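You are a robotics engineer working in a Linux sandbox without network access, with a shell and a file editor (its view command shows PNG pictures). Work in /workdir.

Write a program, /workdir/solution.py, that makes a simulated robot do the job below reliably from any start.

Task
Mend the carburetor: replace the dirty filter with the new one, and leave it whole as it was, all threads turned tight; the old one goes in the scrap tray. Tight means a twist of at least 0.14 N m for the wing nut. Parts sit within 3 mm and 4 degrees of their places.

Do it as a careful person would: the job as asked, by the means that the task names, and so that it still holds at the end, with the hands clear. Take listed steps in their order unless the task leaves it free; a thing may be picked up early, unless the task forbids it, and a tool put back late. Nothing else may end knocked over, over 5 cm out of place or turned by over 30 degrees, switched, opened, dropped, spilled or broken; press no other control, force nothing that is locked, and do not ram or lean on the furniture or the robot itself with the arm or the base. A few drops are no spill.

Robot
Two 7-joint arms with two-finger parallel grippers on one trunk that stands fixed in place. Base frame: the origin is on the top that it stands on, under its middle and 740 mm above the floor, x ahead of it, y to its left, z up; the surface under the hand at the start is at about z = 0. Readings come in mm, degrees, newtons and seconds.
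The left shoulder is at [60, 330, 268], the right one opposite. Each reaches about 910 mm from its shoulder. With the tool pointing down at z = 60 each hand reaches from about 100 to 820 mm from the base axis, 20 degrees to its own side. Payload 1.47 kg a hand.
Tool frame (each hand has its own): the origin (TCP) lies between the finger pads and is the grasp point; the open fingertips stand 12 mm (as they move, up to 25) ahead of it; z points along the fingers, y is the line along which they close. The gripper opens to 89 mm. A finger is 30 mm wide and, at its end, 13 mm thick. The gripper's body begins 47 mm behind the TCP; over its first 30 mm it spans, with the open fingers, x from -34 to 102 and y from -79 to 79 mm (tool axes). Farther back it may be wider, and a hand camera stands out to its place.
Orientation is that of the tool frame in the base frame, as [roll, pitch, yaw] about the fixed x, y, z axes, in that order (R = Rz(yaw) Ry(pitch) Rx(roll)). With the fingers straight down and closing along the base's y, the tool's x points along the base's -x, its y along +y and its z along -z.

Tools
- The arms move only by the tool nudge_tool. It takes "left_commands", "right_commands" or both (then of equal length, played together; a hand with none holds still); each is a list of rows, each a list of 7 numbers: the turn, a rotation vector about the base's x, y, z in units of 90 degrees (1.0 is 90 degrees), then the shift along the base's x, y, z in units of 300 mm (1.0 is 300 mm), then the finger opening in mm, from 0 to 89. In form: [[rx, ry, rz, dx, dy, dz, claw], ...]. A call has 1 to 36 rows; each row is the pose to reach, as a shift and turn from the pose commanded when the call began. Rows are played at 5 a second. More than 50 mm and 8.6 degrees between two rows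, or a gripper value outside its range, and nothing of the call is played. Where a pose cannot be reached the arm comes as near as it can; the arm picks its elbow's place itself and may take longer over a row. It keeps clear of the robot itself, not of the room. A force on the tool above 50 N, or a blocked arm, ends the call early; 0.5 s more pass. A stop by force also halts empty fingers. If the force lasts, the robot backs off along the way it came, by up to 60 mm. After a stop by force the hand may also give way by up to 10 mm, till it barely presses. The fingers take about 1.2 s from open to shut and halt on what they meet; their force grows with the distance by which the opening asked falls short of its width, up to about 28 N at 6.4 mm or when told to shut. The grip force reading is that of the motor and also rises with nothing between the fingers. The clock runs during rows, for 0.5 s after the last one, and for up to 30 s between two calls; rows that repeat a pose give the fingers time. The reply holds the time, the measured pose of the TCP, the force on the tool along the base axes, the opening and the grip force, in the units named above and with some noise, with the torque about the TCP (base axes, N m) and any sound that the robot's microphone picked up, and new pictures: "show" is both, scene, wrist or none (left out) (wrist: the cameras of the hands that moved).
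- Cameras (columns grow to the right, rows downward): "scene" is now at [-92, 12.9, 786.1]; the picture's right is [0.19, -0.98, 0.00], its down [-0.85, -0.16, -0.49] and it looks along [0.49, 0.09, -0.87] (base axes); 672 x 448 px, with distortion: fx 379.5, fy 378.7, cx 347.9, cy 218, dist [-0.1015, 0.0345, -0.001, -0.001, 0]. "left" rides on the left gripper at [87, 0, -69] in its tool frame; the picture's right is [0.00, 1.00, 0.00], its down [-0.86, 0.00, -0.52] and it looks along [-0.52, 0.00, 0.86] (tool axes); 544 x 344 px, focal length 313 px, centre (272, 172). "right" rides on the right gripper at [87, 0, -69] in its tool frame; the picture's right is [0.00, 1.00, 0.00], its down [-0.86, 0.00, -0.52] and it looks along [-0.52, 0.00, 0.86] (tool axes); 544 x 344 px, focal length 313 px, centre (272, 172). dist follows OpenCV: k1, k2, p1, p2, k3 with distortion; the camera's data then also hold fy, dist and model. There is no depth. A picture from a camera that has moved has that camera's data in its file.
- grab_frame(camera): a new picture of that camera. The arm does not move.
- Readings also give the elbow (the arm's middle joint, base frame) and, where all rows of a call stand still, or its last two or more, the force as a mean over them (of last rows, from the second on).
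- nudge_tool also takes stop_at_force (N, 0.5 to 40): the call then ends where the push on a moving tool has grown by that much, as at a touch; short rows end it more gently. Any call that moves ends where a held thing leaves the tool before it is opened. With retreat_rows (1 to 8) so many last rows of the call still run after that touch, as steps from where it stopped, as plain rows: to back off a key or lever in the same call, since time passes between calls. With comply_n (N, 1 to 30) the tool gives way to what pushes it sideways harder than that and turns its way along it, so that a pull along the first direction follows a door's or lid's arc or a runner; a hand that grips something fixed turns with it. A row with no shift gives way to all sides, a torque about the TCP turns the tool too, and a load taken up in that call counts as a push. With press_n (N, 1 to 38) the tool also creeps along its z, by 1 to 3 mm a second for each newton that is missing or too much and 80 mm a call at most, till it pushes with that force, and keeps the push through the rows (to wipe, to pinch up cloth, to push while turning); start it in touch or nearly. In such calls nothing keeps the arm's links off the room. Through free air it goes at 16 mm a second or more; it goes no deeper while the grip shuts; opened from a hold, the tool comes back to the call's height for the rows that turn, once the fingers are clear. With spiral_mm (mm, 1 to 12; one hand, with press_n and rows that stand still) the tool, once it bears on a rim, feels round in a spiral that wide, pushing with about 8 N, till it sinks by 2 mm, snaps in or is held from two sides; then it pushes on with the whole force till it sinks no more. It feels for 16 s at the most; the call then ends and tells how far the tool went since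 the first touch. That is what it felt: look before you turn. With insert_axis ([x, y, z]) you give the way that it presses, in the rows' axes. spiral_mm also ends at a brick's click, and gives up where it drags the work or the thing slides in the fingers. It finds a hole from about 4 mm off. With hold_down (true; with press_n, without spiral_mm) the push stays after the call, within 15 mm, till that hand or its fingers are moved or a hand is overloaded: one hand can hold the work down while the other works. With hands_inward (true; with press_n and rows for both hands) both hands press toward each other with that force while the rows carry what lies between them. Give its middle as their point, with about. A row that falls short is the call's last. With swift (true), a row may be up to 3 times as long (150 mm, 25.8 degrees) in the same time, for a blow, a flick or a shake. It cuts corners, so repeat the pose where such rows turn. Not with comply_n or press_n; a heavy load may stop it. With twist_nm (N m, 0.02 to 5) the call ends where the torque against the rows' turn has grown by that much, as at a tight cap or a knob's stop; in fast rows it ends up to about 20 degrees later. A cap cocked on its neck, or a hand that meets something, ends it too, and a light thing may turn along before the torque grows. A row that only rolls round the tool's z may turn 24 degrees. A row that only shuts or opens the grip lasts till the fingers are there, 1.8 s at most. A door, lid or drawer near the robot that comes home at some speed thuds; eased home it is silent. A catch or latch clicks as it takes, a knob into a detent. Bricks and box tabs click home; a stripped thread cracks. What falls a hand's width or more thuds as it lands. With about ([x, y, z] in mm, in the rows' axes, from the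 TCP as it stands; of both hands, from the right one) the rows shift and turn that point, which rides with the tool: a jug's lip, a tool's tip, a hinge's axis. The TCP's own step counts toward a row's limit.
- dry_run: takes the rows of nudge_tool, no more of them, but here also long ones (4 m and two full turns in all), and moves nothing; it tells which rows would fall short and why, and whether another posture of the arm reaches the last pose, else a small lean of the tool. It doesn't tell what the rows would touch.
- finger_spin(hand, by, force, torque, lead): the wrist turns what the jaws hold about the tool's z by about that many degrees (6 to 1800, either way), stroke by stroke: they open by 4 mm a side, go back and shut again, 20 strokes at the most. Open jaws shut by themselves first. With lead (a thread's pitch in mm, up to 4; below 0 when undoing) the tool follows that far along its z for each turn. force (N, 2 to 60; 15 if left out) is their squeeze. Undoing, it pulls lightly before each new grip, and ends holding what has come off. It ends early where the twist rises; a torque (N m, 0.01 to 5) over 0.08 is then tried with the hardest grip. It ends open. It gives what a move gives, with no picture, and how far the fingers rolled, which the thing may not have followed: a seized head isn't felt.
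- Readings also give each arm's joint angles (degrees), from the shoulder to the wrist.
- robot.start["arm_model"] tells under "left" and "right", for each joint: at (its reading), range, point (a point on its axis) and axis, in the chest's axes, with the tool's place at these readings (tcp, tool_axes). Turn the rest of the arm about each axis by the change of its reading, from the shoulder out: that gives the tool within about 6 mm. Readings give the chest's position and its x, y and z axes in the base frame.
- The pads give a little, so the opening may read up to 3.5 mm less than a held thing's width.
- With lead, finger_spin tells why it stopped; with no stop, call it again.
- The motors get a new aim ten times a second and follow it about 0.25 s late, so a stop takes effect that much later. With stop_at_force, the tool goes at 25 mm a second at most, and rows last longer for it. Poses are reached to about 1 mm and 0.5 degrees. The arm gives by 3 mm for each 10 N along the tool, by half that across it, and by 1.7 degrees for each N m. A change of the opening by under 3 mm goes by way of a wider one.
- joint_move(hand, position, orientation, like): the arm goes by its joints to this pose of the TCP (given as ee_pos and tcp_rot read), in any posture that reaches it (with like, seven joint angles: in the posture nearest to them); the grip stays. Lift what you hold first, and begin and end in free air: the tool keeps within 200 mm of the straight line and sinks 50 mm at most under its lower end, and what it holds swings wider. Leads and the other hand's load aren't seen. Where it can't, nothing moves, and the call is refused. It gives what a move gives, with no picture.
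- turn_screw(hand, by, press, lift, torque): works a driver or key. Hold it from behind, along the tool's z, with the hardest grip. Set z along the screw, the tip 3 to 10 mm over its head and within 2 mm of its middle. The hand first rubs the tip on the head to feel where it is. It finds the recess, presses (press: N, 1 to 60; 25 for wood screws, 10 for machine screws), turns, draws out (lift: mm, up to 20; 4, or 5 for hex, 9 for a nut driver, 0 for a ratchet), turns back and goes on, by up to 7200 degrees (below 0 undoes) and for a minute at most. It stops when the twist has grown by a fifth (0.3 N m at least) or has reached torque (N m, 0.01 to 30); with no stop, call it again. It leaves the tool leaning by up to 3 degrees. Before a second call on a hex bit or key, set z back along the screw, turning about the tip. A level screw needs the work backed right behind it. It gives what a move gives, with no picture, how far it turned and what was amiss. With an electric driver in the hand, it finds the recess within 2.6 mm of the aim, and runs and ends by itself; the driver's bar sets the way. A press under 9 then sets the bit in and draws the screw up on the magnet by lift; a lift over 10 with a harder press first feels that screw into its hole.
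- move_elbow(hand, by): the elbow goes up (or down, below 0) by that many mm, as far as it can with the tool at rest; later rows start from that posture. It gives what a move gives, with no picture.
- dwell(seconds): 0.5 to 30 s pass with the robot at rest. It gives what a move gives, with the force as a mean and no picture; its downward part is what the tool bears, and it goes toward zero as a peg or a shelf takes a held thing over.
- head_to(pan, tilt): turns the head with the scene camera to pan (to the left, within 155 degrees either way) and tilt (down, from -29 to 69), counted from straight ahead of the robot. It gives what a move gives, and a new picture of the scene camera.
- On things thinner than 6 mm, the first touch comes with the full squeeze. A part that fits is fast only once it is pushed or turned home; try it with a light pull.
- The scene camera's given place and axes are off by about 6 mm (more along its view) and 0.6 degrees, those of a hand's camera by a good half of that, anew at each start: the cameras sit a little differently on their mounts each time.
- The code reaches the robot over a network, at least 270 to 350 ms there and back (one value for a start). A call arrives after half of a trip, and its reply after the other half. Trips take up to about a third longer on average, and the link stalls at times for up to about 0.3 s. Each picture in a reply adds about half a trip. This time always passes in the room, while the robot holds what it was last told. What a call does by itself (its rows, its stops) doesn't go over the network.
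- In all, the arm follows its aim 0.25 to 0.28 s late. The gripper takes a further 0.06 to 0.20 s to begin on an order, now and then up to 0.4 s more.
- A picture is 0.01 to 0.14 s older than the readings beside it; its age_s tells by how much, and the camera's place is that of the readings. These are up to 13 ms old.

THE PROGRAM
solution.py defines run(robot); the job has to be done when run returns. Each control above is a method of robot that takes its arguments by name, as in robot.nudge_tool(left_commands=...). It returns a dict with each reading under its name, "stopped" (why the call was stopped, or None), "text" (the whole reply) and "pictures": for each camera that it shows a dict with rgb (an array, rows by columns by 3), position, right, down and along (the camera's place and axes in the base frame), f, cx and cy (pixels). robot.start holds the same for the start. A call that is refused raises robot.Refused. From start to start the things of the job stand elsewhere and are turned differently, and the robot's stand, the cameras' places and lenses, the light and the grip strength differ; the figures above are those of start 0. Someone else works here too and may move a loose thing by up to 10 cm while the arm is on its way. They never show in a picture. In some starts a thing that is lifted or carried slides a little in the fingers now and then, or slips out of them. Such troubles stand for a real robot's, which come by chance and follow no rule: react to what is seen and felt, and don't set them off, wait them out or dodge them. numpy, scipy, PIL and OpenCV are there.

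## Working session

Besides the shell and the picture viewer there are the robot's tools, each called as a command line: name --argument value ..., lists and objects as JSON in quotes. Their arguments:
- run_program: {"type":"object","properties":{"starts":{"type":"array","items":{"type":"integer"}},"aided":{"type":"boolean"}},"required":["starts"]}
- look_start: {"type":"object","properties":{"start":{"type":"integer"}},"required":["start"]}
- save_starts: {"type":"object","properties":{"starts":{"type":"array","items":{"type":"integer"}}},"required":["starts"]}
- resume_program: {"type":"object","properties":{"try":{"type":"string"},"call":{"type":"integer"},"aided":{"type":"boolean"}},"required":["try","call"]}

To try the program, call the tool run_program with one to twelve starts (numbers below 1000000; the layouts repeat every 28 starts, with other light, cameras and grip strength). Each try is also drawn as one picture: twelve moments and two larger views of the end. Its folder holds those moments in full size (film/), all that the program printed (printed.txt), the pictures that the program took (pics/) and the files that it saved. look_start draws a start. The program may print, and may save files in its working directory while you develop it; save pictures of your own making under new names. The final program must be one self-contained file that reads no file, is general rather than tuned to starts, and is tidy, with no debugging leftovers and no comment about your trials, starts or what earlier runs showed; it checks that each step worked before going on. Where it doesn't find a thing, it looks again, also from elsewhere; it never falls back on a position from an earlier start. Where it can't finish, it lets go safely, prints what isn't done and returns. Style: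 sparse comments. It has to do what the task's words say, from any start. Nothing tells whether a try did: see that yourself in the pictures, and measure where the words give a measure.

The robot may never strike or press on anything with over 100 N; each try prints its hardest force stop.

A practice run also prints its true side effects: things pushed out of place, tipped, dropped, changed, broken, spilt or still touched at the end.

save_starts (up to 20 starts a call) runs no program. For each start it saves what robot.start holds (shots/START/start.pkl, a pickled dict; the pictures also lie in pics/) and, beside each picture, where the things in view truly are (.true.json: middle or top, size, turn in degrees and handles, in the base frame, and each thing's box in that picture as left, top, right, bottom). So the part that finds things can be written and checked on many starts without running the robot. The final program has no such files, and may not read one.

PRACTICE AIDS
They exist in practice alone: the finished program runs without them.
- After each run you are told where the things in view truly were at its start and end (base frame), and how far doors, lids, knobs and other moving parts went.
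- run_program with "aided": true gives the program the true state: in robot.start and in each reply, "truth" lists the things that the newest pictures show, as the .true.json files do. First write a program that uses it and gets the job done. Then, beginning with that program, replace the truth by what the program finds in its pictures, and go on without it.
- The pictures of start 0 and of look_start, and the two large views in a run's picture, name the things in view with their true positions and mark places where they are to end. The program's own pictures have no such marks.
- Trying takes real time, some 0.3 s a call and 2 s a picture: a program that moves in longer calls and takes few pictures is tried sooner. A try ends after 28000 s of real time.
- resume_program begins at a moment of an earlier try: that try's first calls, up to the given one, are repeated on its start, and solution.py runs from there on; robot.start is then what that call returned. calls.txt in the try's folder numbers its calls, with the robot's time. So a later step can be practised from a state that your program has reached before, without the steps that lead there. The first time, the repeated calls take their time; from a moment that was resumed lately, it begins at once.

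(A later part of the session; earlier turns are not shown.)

```bash
cd /workdir; sed -n 355,700p dev/core.py
```

```text
        if self.held:
            self.held.pos, self.held.turn = self.pos + self.axes @ self.offset, self.axes @ self.twist
        return reply['stopped']

    def adopt(self, about):
        """Take the measured pose for the commanded one."""
        self.aim = self.pos
        self.yaw, self.lean = yaw_and_lean(self.axes, about)

    def hold(self, part):
        self.held, self.offset, self.twist = part, (part.pos - self.pos) @ self.axes, self.axes.T @ part.turn

    def mid_yaw(self, pos):
        """The yaw that puts the last joint in the middle of its range."""
        return heading(pos - self.shoulder) - 180 * self.sign

    def elbow(self, pos, axes):
        """How far the elbow swings back from the shoulder; infinite out of reach."""
        out = pos - 150 * axes[:, 2] - self.shoulder
        r, z = norm(out[:2]) - 76, out[2] + 97
        span = math.hypot(r, z)
        if r < 110 or span > 625:
            return math.inf
        angle = math.atan2(z, r) + math.acos((298 ** 2 + span ** 2 - 351 ** 2) / (2 * 298 * span))
        return -298 * math.cos(angle)

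    def send(self, rows, **options):
        self.parked = False
        rows = [[float(x) for x in (*turn / 90, *shift / 300, self.claw)] for turn, shift in rows]
        stopped = self.read(self.robot.nudge_tool(**{self.side + '_commands': rows}, **options))
        if self.held and self.width < self.claw + 3:
            self.adopt(self.yaw)
            raise Slipped(f'the {self.held.name} slipped out')
        return stopped

    def open(self, claw):
        self.claw, self.held = min(claw, 89), None
        self.send([(NONE, NONE)] * 2)

    def pinch(self, width):
        """Squeeze fully, but so that the fingers cannot snap onto the stud if the part slips out."""
        self.open(width - 10)
        return self.width - width

    def move(self, to=None, yaw=None, lean=None, step=35.0, swing=8.0, pivot=NONE, arc=False, **options):
        """Bring the tool's point pivot to a place, straight or round the shoulder. Tells why it stopped, if it did."""
        yaw0, lean0 = self.yaw, self.lean
        start = self.aim + attitude(yaw0, lean0) @ pivot
        to = start if to is None else to
        spin, tip = 0 if yaw is None else yaw - yaw0, NONE if lean is None else lean - lean0
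        a, b = (start - self.shoulder) * FLAT, (to - self.shoulder) * FLAT
        sweep = near(heading(b) - heading(a), 0)

        def pose(f):
            point = start + f * (to - start)
            if arc:
                out = (norm(a) + f * (norm(b) - norm(a))) * unit(heading(a) + f * sweep)
                point = self.shoulder * FLAT + out + point[2] * UP
            return point - attitude(yaw0 + f * spin, lean0 + f * tip) @ pivot, yaw0 + f * spin, lean0 + f * tip

        count = max(1, math.ceil(norm(to - start) / step), math.ceil((abs(spin) + norm(tip)) / swing))
        path = [pose(f) for f in np.arange(1, count + 1) / count]
        for chunk in (path[i:i + 35] for i in range(0, count, 35)):
            before, turn = self.aim, attitude(self.yaw, self.lean)
            rows = [(rotvec(attitude(y, t) @ turn.T), p - before) for p, y, t in chunk]
            stopped = self.send(rows + rows[-1:], **options)
            self.aim, yaw, lean = chunk[-1]
            if stopped and 'as much as was asked' in stopped and 'stop_at_force' in options:
                way = (self.aim - before) / norm(self.aim - before)
                self.aim = before + way * ((self.pos - before) @ way)
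            elif stopped or 'press_n' in options or norm(self.pos - self.aim) > 12:
                self.adopt((self.yaw + yaw) / 2)
                stopped = stopped or ('press_n' not in options and 'fell short')
            else:
                self.aim = self.aim + 0.2 * (self.pos - self.aim)
                self.yaw, self.lean = yaw, lean
            if stopped:
                return stopped
        return None

    def go(self, *args, **options):
        stopped = self.move(*args, **options)
        if stopped:
            raise Slipped(stopped)

    def touch(self, to, force, step=5.0, **options):
        return bool(self.move(to, step=step, stop_at_force=force, **options))

    def rise(self, height=TRAVEL):
        if self.aim[2] < height - 15:
            self.go(self.aim * FLAT + height * UP)

    def travel(self, to, axes):
        """Up, across and down, unless it is only a small correction."""
        yaw, lean = yaw_and_lean(axes, self.mid_yaw(to))
        if norm((to - self.aim) * FLAT) > 25 or abs(yaw - self.yaw) + norm(lean - self.lean) > 20:
            self.rise()
            self.go(to * FLAT + max(TRAVEL, to[2]) * UP, yaw, lean, arc=True)
        if norm(to - self.aim) > 2 or abs(yaw - self.yaw) + norm(lean - self.lean) > 0.5:
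            self.go(to, yaw, lean)

    def park(self):
        if self.parked:
            return
        self.rise(320)
        pos, yaw = self.shoulder * FLAT + 410 * unit(-35 * self.sign) + 380 * UP, -105.0 * self.sign
        angles = Rotation.from_matrix(attitude(yaw, NONE)).as_euler('xyz', degrees=True)
        self.read(self.robot.joint_move(hand=self.side, position=pos.tolist(), orientation=angles.tolist(),
                                        like=[25, -20, -48, 105, -15, 90, -96]))
        self.adopt(yaw)
        if norm(self.pos - pos) < 5:
            self.aim, self.yaw, self.lean, self.parked = pos, yaw, NONE, True

    def look(self, hidden=()):
        tip, y = fingertip(self.width), self.width / 2
        outline = (-1, 1.5), (9, 1.5), (16, -18), (30, -40), (-1, -45)
        fingers = [np.array([(x, s * (y + dy), tip + dz) for x in (-16, 16) for dy, dz in outline]) @ self.axes.T
                   + self.pos for s in (-1, 1)]
        picture = self.robot.grab_frame(camera=self.side)['pictures'][self.side]
        return View(picture, self.mount, [*fingers, *hidden])


# ---------------------------------------------------------------- the job

class Job:
    def __init__(self, robot):
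        self.robot = robot
        self.hands = self.right, self.left = Hand(robot, 'right'), Hand(robot, 'left')
        self.hand = self.right
        self.lid, self.nut, self.tray = make_lid(), make_nut(), make_tray()
        self.old = make_filter('dirty filter', 'any', 'grey', [(59.3, 0), (80, 0), (80, 49.4), (59.3, 49.4)], 1)
        self.new = make_filter('new filter', 'red', 'orange',
                               [(59.3, 43.8), (79.5, 43.8), (79.5, 49.6), (59.3, 49.6)], 0)
        self.stud = None

    def use(self, hand):
        """One hand works at a time; the other waits far out."""
        if hand is not self.hand:
            self.hand.park()
            self.hand = hand
        return hand

    # ---- room to move

    def bulk(self, points, ignore):
        """For everything on the bench: how far the points are beside it, and how far above it."""
        posts = [(NONE, 55, 900), (self.right.shoulder, 70, 330), (self.left.shoulder, 70, 330),
                 (self.stud, 87, PAN + 6), (self.stud, 5, STUD_TOP)]
        for centre, radius, top in posts:
            yield norm((points - centre) * FLAT) - radius, points[:, 2] - top
        for part in (self.lid, self.nut, self.tray, self.old, self.new):
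            if part is not ignore and part.pos is not None:
                local = (points - part.pos) @ part.turn
                r = np.abs(local[:, :2]).max(1) if part is self.tray else norm(local[:, :2])
                for inner, outer, top in part.rings:
                    yield np.maximum(inner - r, r - outer), local[:, 2] - top if part.tilt < 90 else -local[:, 2]

    def clearance(self, points, ignore):
        gaps = [np.maximum(beside, 4 * above) for beside, above in self.bulk(points, ignore)]
        return np.min(gaps + [4 * points[:, 2]], 0)

    def ground(self, points, ignore):
        tops = [np.where(beside < 0, -above, 0) for beside, above in self.bulk(points * FLAT, ignore)]
        return np.max(tops, 0).clip(0)

    def cost(self, hand, pos, axes, opening, ignore):
        """How awkward a pose is. The elbow has little room before the wall behind the robot."""
        yaw, lean = yaw_and_lean(axes, hand.mid_yaw(pos))
        gaps = self.clearance(pos + gripper_points(opening) @ axes.T, ignore)
        roll = hand.sign * (yaw - hand.mid_yaw(pos))
        crowded = any(norm((pos - other.shoulder) * FLAT) < 235 for other in self.hands if other is not hand)
        if gaps.min() < 3 or crowded or abs(roll) > 155 - norm(lean) / 2 or norm(lean) > 60:
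            return math.inf
        strain = max(abs(hand.elbow(p, axes) + 50) - 130 for p in (pos, pos * FLAT + TRAVEL * UP)) - 0.15 * roll
        effort = 0.2 * abs(yaw - hand.yaw) + (0 if hand is self.hand else 80)
        return 40 * (ramp(gaps, 30, 0) ** 2).sum() + 0.05 * max(0, strain) ** 2 + effort

    def free_spot(self, part):
        """A place on the bare bench, on the right arm's side of the carburetor."""
        points = grid(self.stud, 600, 5)
        side = round(math.sqrt(len(points)))
        view = self.scene()
        green = view.sample(view.tone('green'), points.reshape(side, side, 3))
        bare = (cv2.medianBlur(green, 3) > 0.5) & (self.clearance(points + UP, part) > 0).reshape(side, side)
        room = 5 * cv2.distanceTransform(bare.astype(np.uint8), cv2.DIST_L2, 5).ravel() - part.radius
        away = norm(points - self.stud)
        reach = [norm((points - hand.shoulder) * FLAT) for hand in (self.right, self.hand)]
        fits = (room > 15) & (away > 215) & (np.min(reach, 0) > 270) & (np.max(reach, 0) < 600)
        fits &= (points[:, 0] > 120) & (points[:, 1] < self.stud[1] - 100)
        if not fits.any():
            raise Stuck(f'no room on the bench for the {part.name}')
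        merit = np.minimum(room, 60) + np.minimum(reach[0], 350) - 0.15 * away
        return points[np.where(fits, merit, -np.inf).argmax()]

    # ---- finding things

    def scene(self):
        return View(self.robot.grab_frame(camera='scene')['pictures']['scene'])

    def overviews(self):
        """Pictures of the bench from the head, turned another way each time."""
        self.left.park()
        self.right.park()
        yield self.scene()
        for pan in (-35, 35, 0):
            yield View(self.robot.head_to(pan=pan, tilt=62)['pictures']['scene'])

    def level_fits(self, views, part, around, reach, heights, tries=3):
        centres = np.vstack([grid(around * FLAT + z * UP, reach, 10) for z in heights])
        if part is self.tray:
            return locate(views, part, np.repeat(centres, 3, 0), rz(RNG.uniform(0, 90, 3 * len(centres))),
                          freedom(8 * LEVEL[:2], [8 * UP]), tries)
        return locate(views, part, centres, rz(heading(part.turn[:, 0])), freedom(8 * LEVEL[:2]), tries)

    def tilted_fits(self, views, part, around, reach, count=60000):
        tilt = RNG.uniform(0, 1, count) ** 1.5 * 90
        turns = turned(tilt[:, None] * unit(RNG.uniform(0, 360, count))) @ rz(heading(part.turn[:, 0]))
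        middle = around * FLAT + RNG.uniform(-reach, reach, (count, 3)) * FLAT
        base = np.where(norm(middle - self.stud) < 130, RNG.uniform(0, STUD_TOP, count), RNG.uniform(0, 15, count))
        middle[:, 2] = base + part.radius * np.sin(np.radians(tilt)) + part.height / 2 * turns[:, 2, 2]
        centres = middle - part.height / 2 * turns[:, :, 2]
        return locate(views, part, centres, turns, freedom(8 * LEVEL, 8 * LEVEL[:2]), 6)

    def nut_fits(self, views, around, reach, count=20000):
        """The nut is tried, standing and lying, wherever the picture is busy."""
        view = views[0]
        points = grid(around * FLAT, reach, 4)
        points = np.vstack([points, points + np.outer(self.ground(points, self.nut), UP)])
        blur = round(6 * view.focal[0] / norm(around - view.eye), 1)
        busy = cv2.GaussianBlur(norm(view.field('any', 0.7)), (0, 0), blur) - norm(view.field('any', blur))
        chance = view.sample(busy, (points + 8 * UP).reshape(-1, round(math.sqrt(len(points) / 2)), 3)).ravel()
        chance = chance.clip(0).astype(float) ** 3 * (points[:, 2] < 200) + 1e-12
        middle = points[RNG.choice(len(points), count, p=chance / chance.sum())] + RNG.normal(0, 2, (count, 3)) * FLAT
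        tilt, roll, lift = np.array([(0, 0, 0), (0, 0, 0), (120, 0, 11.3), (90, 16, 7.3), (90, -16, 7.3)])[
            RNG.integers(0, 5, count)].T
        turns = rz(RNG.uniform(0, 360, count)) @ turned(np.outer(tilt, LEVEL[0])) @ rz(roll)
        centres = middle + np.outer(lift, UP) - 8 * turns[:, :, 2] * FLAT
        return locate(views, self.nut, centres, turns, freedom(3 * LEVEL[:2], [10 * UP]), 8)

    def search(self, views, part, around, reach):
        if part is self.nut:
            return self.nut_fits(views, around, reach)
        heights = {self.tray: [0], self.lid: [0, LID_SEAT]}.get(part, [0, PAN])
        fits = self.level_fits(views, part, around, reach, heights)
        if part is not self.tray and not fits[0].good(0.8):
            fits += self.tilted_fits(views, part, around, reach)
        return sorted(fits, key=lambda fit: -fit.score)

    def guesses(self, part):
        if part.pos is not None:
            yield part.pos * FLAT + self.ground(part.pos[None], part) * UP
        for view in self.overviews():
            yield from (fit.pos for fit in self.search([view], part, self.stud, 450)[:2] if fit.good(0.45))
        yield from sorted(grid(self.stud, 340, 170), key=lambda p: norm(p - self.stud))

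    def hover(self, target, hands, avoid):
        """Take a picture of this place from above, at a yaw unlike those to avoid."""
        options = []
        for hand, yaw in itertools.product(self.hands, range(0, 360, 15)):
            axes = attitude(yaw, NONE)
            pos = target * FLAT + (0.45 * (TRAVEL - CAMERA[2] - target[2]) - CAMERA[0]) * axes[:, 0] + TRAVEL * UP
            sight = np.linspace(target + 60 * UP, pos + axes @ CAMERA, 20)
            cost = self.cost(hand, pos, axes, 80, None) + 10 * (self.clearance(sight, None) < 15).sum()
            cost += sum(3 * max(0, 80 - abs(near(yaw - a, 0))) for a in avoid) + (0 if hand in hands else 500)
            options.append((cost, hand, pos, axes))
        cost, hand, pos, axes = min(options, key=lambda option: option[0])
        if cost > 1500:
            return None
        self.use(hand).claw = 80
        hand.travel(pos, axes)
        return hand.look()

    def find(self, part, hands):
        for guess in self.guesses(part):
            part.pos, yaws, views = None, [], []
            for _ in range(3):
                view = self.hover(guess, hands, yaws)
                if view is None:
                    break
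                views.insert(0, view)
                fit = self.search(views, part, guess, 150)[0]
                if not fit.good(0.45, 0.25):
                    break
                if norm((fit.pos - guess) * FLAT) > 60:
                    guess, views = fit.pos, []
                elif self.settle(views, part, fit):
                    return
                else:
                    guess = fit.pos
                    yaws.append(self.hand.yaw)
        raise Stuck(f'the {part.name} is not to be found')

    def settle(self, views, part, fit):
        """Accept a fit: one view will do for a thing that stands level, a tilted one takes two."""
        standing = fit.turn[2, 2] > 0.9999 and fit.good(0.7)
        if part is not self.tray and not (part is self.nut and standing and fit.pos[2] < 5):
            turns = 2 * (LEVEL if part is self.nut else fit.turn.T[:2])
            loose = locate(views, part, fit.pos, fit.turn, freedom(2 * LEVEL, turns))[0]
            if not (standing and fit.pos[2] < 5 and loose.turn[2, 2] > 0.999 and loose.pos[2] < 2.5):
                fit = loose
        if not fit.good() or (len(views) < 2 and fit.turn[2, 2] < 0.997):
            return False
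        part.pos, part.turn = fit.pos, fit.turn
        return True

    def track(self, part, slack=0, hidden=()):
        """Follow a part that may have been pushed along the bench. Tells how far it is from where it was."""
        free = freedom(3 * LEVEL[:2], [5 * UP] if part in (self.nut, self.tray) else [])
        fit = locate([self.hand.look(hidden)], part, grid(part.pos, 40, 3), part.turn, free, 2)[0]
        if not fit.good(seen=0.15):
            raise Slipped(f'the {part.name} is no longer there')
        moved = norm(fit.pos - part.pos)
        if moved > slack:
            part.pos, part.turn = fit.pos, fit.turn
        return moved

    def check_hold(self):
        """Measure how the part sits between the pads."""
        hand = self.hand
        part, (x, y, z) = hand.held, hand.axes.T
        turns = [6 * y, 6 * z] if part is self.nut else [2 * y]
        seeds = grid(part.pos, 20, 1.5, x, z)
        fit = locate([hand.look()], part, seeds, part.turn, freedom([1.5 * x, y, 1.5 * z], turns), 3)[0]
        if not fit.good(0.5, 0.15):
            raise Slipped(f'the {part.name} sits badly in the hand')
        part.pos, part.turn = fit.pos, fit.turn
        hand.hold(part)

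    def calibrate(self, hand, part, poses, known):
        """Find how the hand's camera sits on its mount from views of a part on the stud, and the stud if unknown."""
        views, seen = [], []
        for yaw, height in poses:
            hand.travel(self.stud - 10 * unit(yaw) + height * UP, attitude(yaw, NONE))
            view = hand.look()
            fit = locate([view], part, grid(part.pos, 40, 4), LEVEL, freedom(4 * LEVEL), 2)[0]
            if not fit.good():
                return None
            if not known:
                self.stud = fit.pos * FLAT
                part.pos = self.stud + part.pos[2] * UP
            views.append(view)
            seen.append(view.axes @ (fit.pos - view.eye))

        def errors(x):
            stud = part.pos + np.r_[x[6:], 0]
            rows = [x / [4, 4, 4, 0.3, 0.3, 0.3, *[0.1 if known else 10] * 2]]
```

```bash
cd /workdir; for s in 0 2 3 4 5 6 7 8 9 14 21 26; do echo "== $s"; grep -nE "Trying again|ELBOW|leant|RAISED|Stopped" runs/020_start$s/printed.txt | cut -c1-200; grep -E "^check_hold|^track" runs/020_start$s/printed.txt | cut -c1-60 | tr '\n' ';' | sed 's/check_hold/ch/g' | cut -c1-700; echo; done
```

```text
== 0
86:Trying again: the wing nut slipped out.
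137:  !! ELBOW [-92.7, 370.0, 520.6]
ch  wing nut [ 404.8 -250.9  258.9] yaw -91 tilt 14.;track 0.3 lid [300.5  79.8 142.9] yaw -0 tilt 0.2 e0.94 c1.0;ch  lid [ 382.9 -470.1  220.9] yaw -0 tilt 0.3 e0.75;track 0.7 dirty filter [300.1  79.4  98.3] yaw -0 tilt 0.4 e;ch  dirty filter [280.1 358.4 213.6] yaw 120 tilt 0.;track 2.7 scrap tray [279.3 359.7   0. ] yaw 0 tilt 0.0 e0.9;track 0.7 new filter [354.2 -87.4   0. ] yaw 0 tilt 0.0 e1.0;ch  new filter [302.1  82.2 209.8] yaw -0 tilt 1.4 e;ch  new filter [299.7  78.8 116.6] yaw -0 tilt 0.6 e;track 1.1 lid [ 380.9 -469.8    0. ] yaw -0 tilt 0.0 e0.91 c;ch  lid [303.8  79.9 220.3] yaw 0 tilt 0.4 e0.79 c1.;ch  lid [300.6  78.7 187.5] yaw 0 tilt 0.3 e0.81 c1.;track 0.7 wing nut [ 406

== 2
140:  !! ELBOW [-96.2, 355.1, 523.3]
ch  wing nut [364.1 -77.8 230.9] yaw -105 tilt 1.7 e;track 0.2 lid [300.1 129.3 143. ] yaw 0 tilt 0.2 e0.87 c1.00;ch  lid [ 401.3 -216.1  220.3] yaw -0 tilt 0.0 e0.71;track 0.9 dirty filter [299.9 129.4  98.4] yaw -0 tilt 0.3 e;ch  dirty filter [275.8 410.3 212.9] yaw 90 tilt 0.7;track 2.6 scrap tray [279.  409.8   0. ] yaw 90 tilt 0.0 e0.;track 0.5 new filter [ 201.3 -141.     0. ] yaw 0 tilt 0.0 e;ch  new filter [298.4 130.7 213.4] yaw 0 tilt 1.5 e0;ch  new filter [300.6 131.1 116.1] yaw 0 tilt 1.7 e1;track 1.2 lid [ 400.8 -214.8    0. ] yaw 0 tilt 0.0 e0.95 c1;ch  lid [299.7 128.9 221. ] yaw 0 tilt 0.2 e0.88 c1.;ch  lid [299.9 129.5 188.7] yaw 0 tilt 0.2 e0.87 c1.;track 0.9 wing nut [366.

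== 3
147:track RAISED Slipped('the dirty filter is no longer there')
148:Trying again: the dirty filter is no longer there.
ch  wing nut [ 443.4 -134.3  233. ] yaw -90 tilt 0.5;track 0.4 lid [300.2  29.2 142.6] yaw 0 tilt 0.2 e0.92 c1.00;ch  lid [ 401.  -434.6  218.5] yaw 0 tilt 0.2 e0.74 ;track RAISED Slipped('the dirty filter is no longer there');track 1.0 dirty filter [299.6  29.5  97.9] yaw -0 tilt 0.6 e;ch  dirty filter [280.8 309.2 214.2] yaw -45 tilt 0.;track 6.6 scrap tray [279.2 308.6   0. ] yaw 90 tilt 0.0 e0.;track 0.9 new filter [ 292.5 -226.8    0. ] yaw 0 tilt 0.0 e;ch  new filter [301.1  27.4 211.5] yaw -0 tilt 0.6 e;ch  new filter [297.8  27.3 115.3] yaw -0 tilt 0.8 e;track 0.3 lid [ 399.5 -435.5    0. ] yaw 0 tilt 0.0 e0.99 c1;ch  lid [301.9  28.1 222.1] yaw 0 tilt 0.2 e0.88 c1.;ch  lid [303.   2

== 4
ch  wing nut [ 470.5 -122.2  229.6] yaw -92 tilt 0.2;track 0.3 lid [300.4  29.1 143.5] yaw -0 tilt 0.3 e0.95 c1.0;ch  lid [ 391.4 -415.8  217.5] yaw 0 tilt 0.2 e0.83 ;track 0.1 dirty filter [300.4  29.8  97.8] yaw 0 tilt 0.7 e0;ch  dirty filter [281.2 309.  213.2] yaw -15 tilt 0.;track 7.0 scrap tray [278.2 309.3   0. ] yaw -0 tilt 0.0 e0.;track 1.4 new filter [ 285.8 -148.3    0. ] yaw 0 tilt 0.0 e;ch  new filter [301.2  30.  212.4] yaw -0 tilt 1.2 e;ch  new filter [301.4  29.2 115.2] yaw -0 tilt 1.2 e;track 1.2 lid [ 396.7 -414.9    0. ] yaw 0 tilt 0.0 e0.92 c1;ch  lid [303.7  28.7 220.9] yaw 0 tilt 0.2 e0.82 c1.;ch  lid [301.3  28.7 188.9] yaw 0 tilt 0.1 e0.80 c1.;track 0.8 wing nut [ 470

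== 5
87:Trying again: the wing nut slipped out.
150:track RAISED Slipped('the dirty filter is no longer there')
151:Trying again: the dirty filter is no longer there.
183:  !! ELBOW [-94.5, 336.4, 525.1]
189:  !! ELBOW [-90.1, 334.5, 525.5]
287:Trying again: the wing nut does not find the stud.
298:lower RAISED Slipped('the wing nut slipped out')
ch  wing nut [ 482.1 -133.9  228.3] yaw -90 tilt 0.7;track 0.1 lid [299.5  30.1 142.8] yaw -0 tilt 0.2 e0.92 c1.0;ch  lid [ 405.3 -405.7  221.6] yaw -0 tilt 0.4 e0.79;track RAISED Slipped('the dirty filter is no longer there');track 1.0 dirty filter [298.7  30.9  97.3] yaw 0 tilt 1.7 e0;ch  dirty filter [277.1 310.  218.7] yaw -30 tilt 0.;track 10.9 scrap tray [276.3 309.4  -0. ] yaw 90 tilt 0.0 e0;track 0.7 new filter [ 282.  -167.1    0. ] yaw 0 tilt 0.0 e;ch  new filter [300.2  29.4 211.2] yaw 0 tilt 0.3 e1;ch  new filter [300.5  27.3 113.3] yaw 0 tilt 0.5 e1;track 0.8 lid [ 405.1 -404.5    0. ] yaw -0 tilt 0.0 e0.95 c;ch  lid [300.7  31.9 217.2] yaw -0 tilt 0.2 e0.85 c1;ch  lid [299.9  3

== 6
ch  wing nut [423.  -50.6 233.8] yaw -91 tilt 0.2 e0;track 0.2 lid [299.6 129.7 142.8] yaw 0 tilt 0.3 e0.91 c1.00;ch  lid [ 398.  -252.5  213. ] yaw 0 tilt 0.2 e0.78 ;track 1.8 dirty filter [299.  127.9  98.2] yaw -0 tilt 1.4 e;ch  dirty filter [277.9 409.5 214.9] yaw 45 tilt 1.1;track 2.9 scrap tray [277.8 409.2   0. ] yaw 0 tilt 0.0 e0.9;track 0.9 new filter [ 215.4 -119.1    0. ] yaw 0 tilt 0.0 e;ch  new filter [300.  132.5 210.6] yaw -0 tilt 0.3 e;ch  new filter [302.1 128.2 109.4] yaw -0 tilt 0.7 e;track 51.2 lid [ 378.7 -203.4    0. ] yaw 0 tilt 0.0 e0.97 c;track 0.4 lid [ 378.8 -203.8    0. ] yaw 0 tilt 0.0 e0.98 c1;ch  lid [298.7 132.3 219.8] yaw -0 tilt 0.1 e0.89 c1;ch  lid [298.6 1

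== 7
170:  !! ELBOW [-98.7, 423.0, 501.5]
ch  wing nut [426.3 -43.3 234.7] yaw -91 tilt 0.6 e0;track 0.3 lid [300.7 129.2 142.7] yaw -0 tilt 0.1 e0.94 c1.0;ch  lid [ 411.  -284.8  216. ] yaw -0 tilt 0.3 e0.76;track 0.7 dirty filter [300.6 129.5  98.6] yaw -0 tilt 2.0 e;ch  dirty filter [279.7 412.1 219.5] yaw 30 tilt 3.5;track 2.9 scrap tray [278.7 409.9   0. ] yaw -0 tilt 0.0 e0.;track 1.0 new filter [ 208.  -160.3    0. ] yaw 0 tilt 0.0 e;ch  new filter [299.6 130.  210.6] yaw 0 tilt 0.4 e0;ch  new filter [300.  131.  113.8] yaw 0 tilt 0.7 e0;track 0.9 lid [ 411.8 -284.9    0. ] yaw 0 tilt 0.0 e0.97 c1;ch  lid [304.8 131.5 219.4] yaw -0 tilt 0.2 e0.86 c1;ch  lid [305.4 130.2 187.8] yaw -0 tilt 0.2 e0.86 c1;track 1.5 wing nut [426.

== 8
158:Trying again: the dirty filter slipped out.
ch  wing nut [459.2 -70.  232.9] yaw -91 tilt 0.1 e0;track 0.2 lid [299.5  79.6 142.9] yaw 0 tilt 0.4 e0.94 c1.00;ch  lid [ 384.8 -460.7  215.9] yaw 0 tilt 0.5 e0.74 ;track 3.3 dirty filter [299.8  75.4  94.8] yaw -0 tilt 3.1 e;track 0.4 dirty filter [335.4  78.6 104. ] yaw 0 tilt 0.6 e0;ch  dirty filter [277.7 360.1 215.1] yaw 16 tilt 0.3;track 2.5 scrap tray [279. 359.   0.] yaw 90 tilt 0.0 e0.94 ;track 0.3 new filter [ 301.6 -143.4    0. ] yaw 0 tilt 0.0 e;ch  new filter [299.5  78.8 212.5] yaw -0 tilt 0.3 e;ch  new filter [301.2  79.6 115.2] yaw -0 tilt 0.2 e;track 0.9 lid [ 385.5 -459.3    0. ] yaw 0 tilt 0.0 e0.93 c1;ch  lid [299.7  81.5 219.6] yaw 0 tilt 0.2 e0.80 c1.;ch  lid [300.6  

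== 9
186:track RAISED Slipped('the new filter is no longer there')
187:Trying again: the new filter is no longer there.
192:  !! ELBOW [-99.8, -418.7, 506.6]
196:  !! ELBOW [-117.5, -401.6, 498.5]
ch  wing nut [363.6 -75.3 232.5] yaw -106 tilt 0.5 e;track 0.2 lid [299.3 129.4 142.8] yaw -0 tilt 0.0 e0.91 c1.0;ch  lid [ 404.9 -231.7  220.8] yaw -0 tilt 0.2 e0.83;track 2.3 dirty filter [298.1 127.7  98.7] yaw -0 tilt 1.3 e;ch  dirty filter [274.6 411.2 213.2] yaw 90 tilt 2.1;track 2.7 scrap tray [277.6 409.1   0. ] yaw -0 tilt 0.0 e0.;track RAISED Slipped('the new filter is no longer there');track 0.6 new filter [ 212.4 -236.9    0. ] yaw 0 tilt 0.0 e;ch  new filter [300.4 130.9 212.5] yaw 0 tilt 0.6 e1;ch  new filter [299.1 130.6 115.3] yaw -0 tilt 0.5 e;track 0.3 lid [ 405.1 -236.5    0. ] yaw -0 tilt 0.0 e0.96 c;ch  lid [299.1 129.7 219.4] yaw -0 tilt 0.1 e0.94 c1;ch  lid [299.  129.

== 14
175:  !! ELBOW [-99.4, -393.9, 512.0]
ch  wing nut [ 410.1 -157.   234.4] yaw -91 tilt 0.0;track 0.2 lid [300.2  30.4 142.6] yaw 0 tilt 0.1 e0.92 c1.00;ch  lid [ 385.9 -470.4  218.2] yaw 0 tilt 0.2 e0.80 ;track 1.8 dirty filter [298.3  30.4  96.8] yaw -0 tilt 2.2 e;ch  dirty filter [276.4 309.1 216.4] yaw -90 tilt 1.;track 6.9 scrap tray [278.1 309.4   0. ] yaw 90 tilt 0.0 e0.;track 0.2 new filter [ 238.6 -241.3    0. ] yaw 0 tilt 0.0 e;ch  new filter [301.1  30.8 196.9] yaw 0 tilt 1.4 e0;ch  new filter [299.1  31.  117.4] yaw -0 tilt 1.8 e;track 0.3 lid [ 385.1 -470.     0. ] yaw 0 tilt 0.0 e0.99 c1;ch  lid [299.1  30.1 219.3] yaw 0 tilt 0.2 e0.86 c1.;ch  lid [299.8  30.7 186.9] yaw 0 tilt 0.1 e0.89 c1.;track 0.5 wing nut [ 410

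== 21
99:free_spot RAISED Stuck('no room on the bench for the lid')
100:Stopped: no room on the bench for the lid. Not done: take the lid off, scrap the dirty filter, fit the new filter, put the lid on, tighten the wing nut.
103:free_spot RAISED Stuck('no room on the bench for the lid')
104:recover RAISED Stuck('no room on the bench for the lid')
ch  wing nut [ 424.9 -149.7  230.8] yaw -90 tilt 0.7;track 0.2 lid [300.6  29.5 142.9] yaw -0 tilt 0.1 e0.91 c1.0;

== 26
175:  !! ELBOW [-97.6, -467.1, 480.1]
ch  wing nut [ 381.7 -169.   231.7] yaw -104 tilt 1.;track 0.3 lid [300.6  29.5 142.9] yaw -0 tilt 0.2 e0.91 c1.0;ch  lid [ 379.9 -470.7  218.6] yaw -0 tilt 0.4 e0.82;track 1.1 dirty filter [300.9  29.4  97.4] yaw -0 tilt 0.7 e;ch  dirty filter [278.  309.8 215.1] yaw -105 tilt 0;track 7.2 scrap tray [278.6 310.    0. ] yaw 0 tilt 0.0 e1.0;track 0.3 new filter [ 134.1 -163.7    0. ] yaw 0 tilt 0.0 e;ch  new filter [300.6  29.8 213.3] yaw 0 tilt 0.5 e0;ch  new filter [301.9  30.  114.7] yaw 0 tilt 0.5 e1;track 1.2 lid [ 381.3 -469.3    0. ] yaw -0 tilt 0.0 e0.96 c;ch  lid [305.2  29.3 220.2] yaw -0 tilt 0.1 e0.87 c1;ch  lid [302.8  31.3 188.1] yaw -0 tilt 0.1 e0.85 c1;track 0.8 wing nut [ 381
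```

```bash
cd /workdir; p(){ echo "== $1"; sed -n "$2p" runs/020_start$1/printed.txt | cut -c1-230; }; p 0 72,106; p 3 138,160; p 5 78,100
```

```text
== 0
  . r nudge 2  [300.1, 79.3, 208.2] a-90 l0 w 48.0 F [-0.3  0.  -0.2] Mz -0.02 j3 30 j7 -30 el 97 t 153.1
  . r nudge 10  [299.8, 80.5, 208.3] a-270 l1 w 48.0 F [ 0.3  0.  -0.2] Mz 0.02 j3 26 j7 152 el 98 t 156.0
  . r nudge 2  [300.0, 80.5, 208.0] a-270 l1 w 14.4 F [ 0. -0. -0.] Mz -0.02 j3 26 j7 151 el 98 t 158.0
  . r nudge 10  [300.3, 79.5, 207.9] a-90 l1 w 14.4 F [-2.5 -3.  -0.2] Mz 0.02 j3 30 j7 -30 el 97 t 160.8
  . r nudge 9 {'stop_at_force': 3.5} [301.5, 80.8, 217.3] a-90 l1 w 14.4 F [0.4 0.1 0.4] Mz -0.02 j3 30 j7 -30 el 92 t 163.5
nut_holds False wing nut [300.6  79.6 181.3] yaw -90 tilt 0.0 e0.71 c1.00 s1.00 TRUE [301.0, 81.0, 201.0] yaw -91.0 tilt 0 err [ -0.4  -1.4 -10.2]
  pic 5 scene
free_spot [ 405.6 -270.4    0. ] wing nut [301.5  80.8 189.8] yaw -90 tilt 0.0 e0.71 c1.00 s1.00 TRUE [301.0, 81.0, 201.0] yaw -91.0 tilt 0 err [ 0.5 -0.2 -1.7]
  . r nudge 3  [301.3, 81.6, 259.4] a-90 l1 w 14.4 F [ 0.5 -0.1  0. ] Mz 0.02 j3 30 j7 -30 el 85 t 165.5
  . r nudge 12  [404.8, -269.9, 258.9] a-90 l1 w 14.0 F [0.6 0.  0.3] Mz -0.02 j3 -1 j7 -80 el -12 t 168.8
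  pic 6 right
check_hold  wing nut [ 404.8 -250.9  258.9] yaw -91 tilt 14.3 e0.56 c1.00 s1.00 TRUE [405.0, -269.0, 13.0] yaw -90.0 tilt 0 err [ -0.2  15.8 255.1] off [19.  -0.   0.2]
  . r nudge 7  [404.4, -269.7, 256.5] a-90 l1 w 5.7 F [ 0.1 -0.5 -2.1] Mz 0.02 j3 -1 j7 -80 el -9 t 170.5
     >> stopped in row 1 (right hand): the held thing left the tool; the commanded pose is now the measured one
Trying again: the wing nut slipped out.
  . r nudge 2  [405.2, -269.5, 259.0] a-90 l1 w 47.6 F [-0.   0.2 -0.1] Mz -0.06 j3 -1 j7 -80 el -14 t 172.4
recover  wing nut [ 404.4 -250.7  256.5] yaw -92 tilt 14.2 e0.56 c1.00 s1.00 TRUE [406.0, -269.0, 10.0] yaw -91.0 tilt 0 err [ -1.6  16.  255.7]
  . r nudge 4  [405.3, -189.8, 263.4] a-90 l0 w 80.5 F [-0.8 -0.1  0.2] Mz -0.02 j3 6 j7 -70 el 9 t 174.2
  pic 7 right
  search wing nut [ 406.4 -267.7    0. ] t0 e0.71 c1.00 s1.00 sc0.15 | [ 406.4 -267.9    0. ] t0 e0.71 c1.00 s1.00 sc0.15 | [ 529.2 -374.6    7.3] t90 e0.47 c1.00 s1.00 sc0.10 0.6s
settle True wing nut [ 406.4 -267.7    0. ] yaw 88 tilt 0.0 e0.71 c1.00 s1.00 TRUE [406.0, -269.0, 10.0] yaw -91.0 tilt 0 err [ 0.4  1.3 -0.5]
find  wing nut [ 406.4 -267.7    0. ] yaw 88 tilt 0.0 e0.71 c1.00 s1.00 TRUE [406.0, -269.0, 10.0] yaw -91.0 tilt 0 err [ 0.4  1.3 -0.5]
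  . r nudge 9  [300.6, 57.7, 261.7] a-90 l0 w 80.5 F [ 0.4 -0.4 -0.9] Mz 0.03 j3 29 j7 -34 el 68 t 178.2
  pic 8 right
  search lid [300.7  79.6 143. ] t0 e0.91 c1.00 s0.86 sc0.35 | [319.4  49.5   0. ] t0 e0.25 c1.00 s1.00 sc0.11 | [328.9  43.2 143. ] t0 e0.18 c0.66 s1.00 sc0.09 0.2s
settle True lid [300.7  79.6 142.9] yaw -0 tilt 0.2 e0.92 c1.00 s0.86 TRUE [300.0, 80.0, 159.0] yaw 90.0 tilt 0 err [ 0.7 -0.4 -0.6]
find  lid [300.7  79.6 142.9] yaw -0 tilt 0.2 e0.92 c1.00 s0.86 TRUE [300.0, 80.0, 159.0] yaw 90.0 tilt 0 err [ 0.7 -0.4 -0.6]
  . r nudge 2  [299.5, 80.1, 238.9] a-90 l0 w 75.6 F [0.4 0.3 0.4] Mz 0.04 j3 30 j7 -30 el 86 t 180.3
  pic 9 right
track 0.3 lid [300.5  79.8 142.9] yaw -0 tilt 0.2 e0.94 c1.00 s1.00 TRUE [300.0, 80.0, 159.0] yaw 90.0 tilt 0 err [ 0.5 -0.2 -0.6]
  . r nudge 2  [300.1, 78.5, 222.9] a-90 l0 w 75.6 F [-0.1  0.3 -0.3] Mz 0.04 j3 30 j7 -30 el 91 t 182.2
  . r nudge 10 {'stop_at_force': 6} [301.6, 79.8, 183.5] a-90 l0 w 75.6 F [-0.1 -0.7 -0.5] Mz 0.01 j3 30 j7 -28 el 103 t 185.1
  . r nudge 2  [301.1, 79.8, 183.7] a-90 l0 w 43.1 F [-0.9 -0.1  0.3] Mz -0.04 j3 30 j7 -28 el 102 t 187.1
  . r nudge 4  [301.8, 79.8, 198.3] a-90 l0 w 43.1 F [ 0.3  0.2 -2.4] Mz -0.01 j3 30 j7 -29 el 98 t 188.7
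  pic 10 scene
== 3
find  scrap tray [279.2 308.6   0. ] yaw 90 tilt 0.0 e0.98 c1.00 s1.00 TRUE err [-0.8 -1.4  0. ]
  . l nudge 9  [278.7, 35.6, 260.1] a165 l0 w 79.8 F [-0.2  0.1  0. ] Mz 0.01 j3 21 j7 31 el -8 t 243.0
  pic 17 left
  search dirty filter [300.7  29.3  98. ] t0 e0.91 c1.00 s0.82 sc0.30 | [268.7  26.9   0. ] t0 e0.50 c1.00 s1.00 sc0.20 | [268.8  26.9   0. ] t0 e0.50 c1.00 s1.00 sc0.20 0.3s
settle True dirty filter [299.7  28.5  95.7] yaw -0 tilt 4.3 e0.88 c1.00 s0.80 TRUE [300.0, 30.0, 123.0] yaw 90.0 tilt 0 err [ 1.5 -1.2 -2.3]
find  dirty filter [299.7  28.5  95.7] yaw -0 tilt 4.3 e0.88 c1.00 s0.80 TRUE [300.0, 30.0, 123.0] yaw 90.0 tilt 0 err [ 1.5 -1.2 -2.3]
  . l nudge 10  [374.9, 48.6, 258.5] a105 l5 w 52.2 F [-0.7  0.4 -0.2] Mz 0.01 j3 9 j7 -37 el 66 t 247.0
  . l nudge 3  [374.7, 46.5, 189.0] a105 l5 w 52.2 F [-0.7  0.4 -1. ] Mz -0.04 j3 9 j7 -37 el 82 t 248.4
  pic 18 left
track RAISED Slipped('the dirty filter is no longer there')
Trying again: the dirty filter is no longer there.
  . l nudge 2  [374.6, 46.5, 188.7] a105 l4 w 73.9 F [0.  0.2 0.1] Mz -0.02 j3 9 j7 -38 el 82 t 250.7
  . l nudge 3  [373.2, 48.1, 258.0] a105 l4 w 73.9 F [-1.1  0.7  0.9] Mz -0.01 j3 9 j7 -37 el 62 t 252.1
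recover  
  . l nudge 4  [294.2, 51.1, 259.1] a105 l0 w 80.1 F [-0.2 -0.2 -0.1] Mz 0.01 j3 14 j7 -30 el -1 t 253.9
  pic 19 left
  search dirty filter [300.4  29.   98. ] t0 e0.94 c1.00 s0.82 sc0.33 | [281.7  60.7   0. ] t0 e0.52 c0.99 s1.00 sc0.20 | [300.1  65.9   0. ] t0 e0.53 c0.98 s1.00 sc0.20 0.2s
settle True dirty filter [300.3  28.9  97.9] yaw -0 tilt 0.6 e0.94 c1.00 s0.82 TRUE [300.0, 30.0, 123.0] yaw 90.0 tilt 0 err [ 0.5 -1.2 -0.1]
find  dirty filter [300.3  28.9  97.9] yaw -0 tilt 0.6 e0.94 c1.00 s0.82 TRUE [300.0, 30.0, 123.0] yaw 90.0 tilt 0 err [ 0.5 -1.2 -0.1]
  . l nudge 4  [370.2, 45.1, 262.3] a105 l1 w 52.1 F [-0.4 -0.5  0.5] Mz 0.0 j3 11 j7 -34 el 52 t 256.5
  . l nudge 3  [367.3, 46.9, 201.4] a105 l1 w 52.1 F [-0.5  0.5  0.8] Mz 0.06 j3 12 j7 -34 el 64 t 258.0
  pic 20 left
track 1.0 dirty filter [299.6  29.5  97.9] yaw -0 tilt 0.6 e0.78 c1.00 s0.68 TRUE [300.0, 30.0, 123.0] yaw 90.0 tilt 0 err [-0.2 -0.6 -0.1]
== 5
  pic 5 scene
free_spot [ 479.4 -134.8    0. ] wing nut [299.1  30.4 190.9] yaw -90 tilt 0.0 e0.78 c0.99 s1.00 TRUE [299.0, 31.0, 202.0] yaw -90.0 tilt 0 err [ 0.1 -0.6 -1.6]
  . r nudge 3  [297.8, 30.0, 261.1] a-90 l0 w 14.6 F [0.4 0.  0.5] Mz 0.0 j3 23 j7 -37 el 48 t 162.9
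  . r nudge 8  [482.2, -132.1, 256.2] a-90 l0 w 14.6 F [-0.6 -0.3 -0.3] Mz -0.01 j3 7 j7 -65 el 100 t 165.3
  pic 6 right
check_hold  wing nut [ 482.1 -133.9  228.3] yaw -90 tilt 0.7 e0.68 c1.00 s1.00 TRUE [482.0, -131.0, 242.0] yaw -90.0 tilt 0 err [ 0.1 -3.  -4.2] off [-1.8 -0.2 27.9]
  . r nudge 7  [478.9, -131.7, 97.0] a-90 l0 w 5.3 F [-0.8 -0.8 -1.1] Mz -0.01 j3 7 j7 -64 el 155 t 168.3
     >> heard: thud
     >> stopped in row 7 (right hand): the held thing left the tool; the commanded pose is now the measured one
Trying again: the wing nut slipped out.
  . r nudge 2  [479.0, -131.7, 98.2] a-90 l0 w 48.5 F [-0.1 -0.2  0.1] Mz 0.02 j3 7 j7 -64 el 158 t 170.3
  . r nudge 6  [474.5, -130.9, 258.0] a-90 l0 w 48.5 F [-0.4 -0.1  1.2] Mz -0.03 j3 8 j7 -65 el 94 t 172.3
recover  wing nut [ 478.5 -133.6   69.1] yaw -90 tilt 0.8 e0.68 c1.00 s1.00 TRUE [479.0, -132.0, 10.0] yaw -91.0 tilt 0 err [-0.4 -1.7 68.6]
  . r nudge 3  [476.0, -73.8, 260.2] a-90 l0 w 80.1 F [-0.1  0.8 -0.3] Mz 0.0 j3 11 j7 -58 el 117 t 174.1
  pic 7 right
  search wing nut [ 478.2 -131.2    0. ] t0 e0.71 c1.00 s1.00 sc0.16 | [ 478.2 -131.2   -0. ] t0 e0.71 c1.00 s1.00 sc0.16 | [ 353.9 -179.     0. ] t0 e0.52 c1.00 s1.00 sc0.12 0.6s
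settle True wing nut [ 478.2 -131.2    0. ] yaw 88 tilt 0.0 e0.71 c1.00 s1.00 TRUE [479.0, -132.0, 10.0] yaw -91.0 tilt 0 err [-0.8  0.8 -0.5]
find  wing nut [ 478.2 -131.2    0. ] yaw 88 tilt 0.0 e0.71 c1.00 s1.00 TRUE [479.0, -132.0, 10.0] yaw -91.0 tilt 0 err [-0.8  0.8 -0.5]
  . r nudge 7  [300.1, 8.8, 261.6] a-90 l0 w 80.1 F [ 0.3 -0.7  0.3] Mz 0.01 j3 22 j7 -40 el 36 t 177.5
  pic 8 right
  search lid [299.4  30.1 143. ] t0 e0.95 c1.00 s0.86 sc0.36 | [288.6 -86.7   0. ] t0 e0.21 c1.00 s1.00 sc0.13 | [298.7   3.3   0. ] t0 e0.18 c1.00 s1.00 sc0.10 0.2s
settle True lid [299.4  30.  142.8] yaw -0 tilt 0.2 e0.95 c1.00 s0.86 TRUE [300.0, 30.0, 159.0] yaw 90.0 tilt 0 err [-0.6  0.  -0.7]
find  lid [299.4  30.  142.8] yaw -0 tilt 0.2 e0.95 c1.00 s0.86 TRUE [300.0, 30.0, 159.0] yaw 90.0 tilt 0 err [-0.6  0.  -0.7]
```

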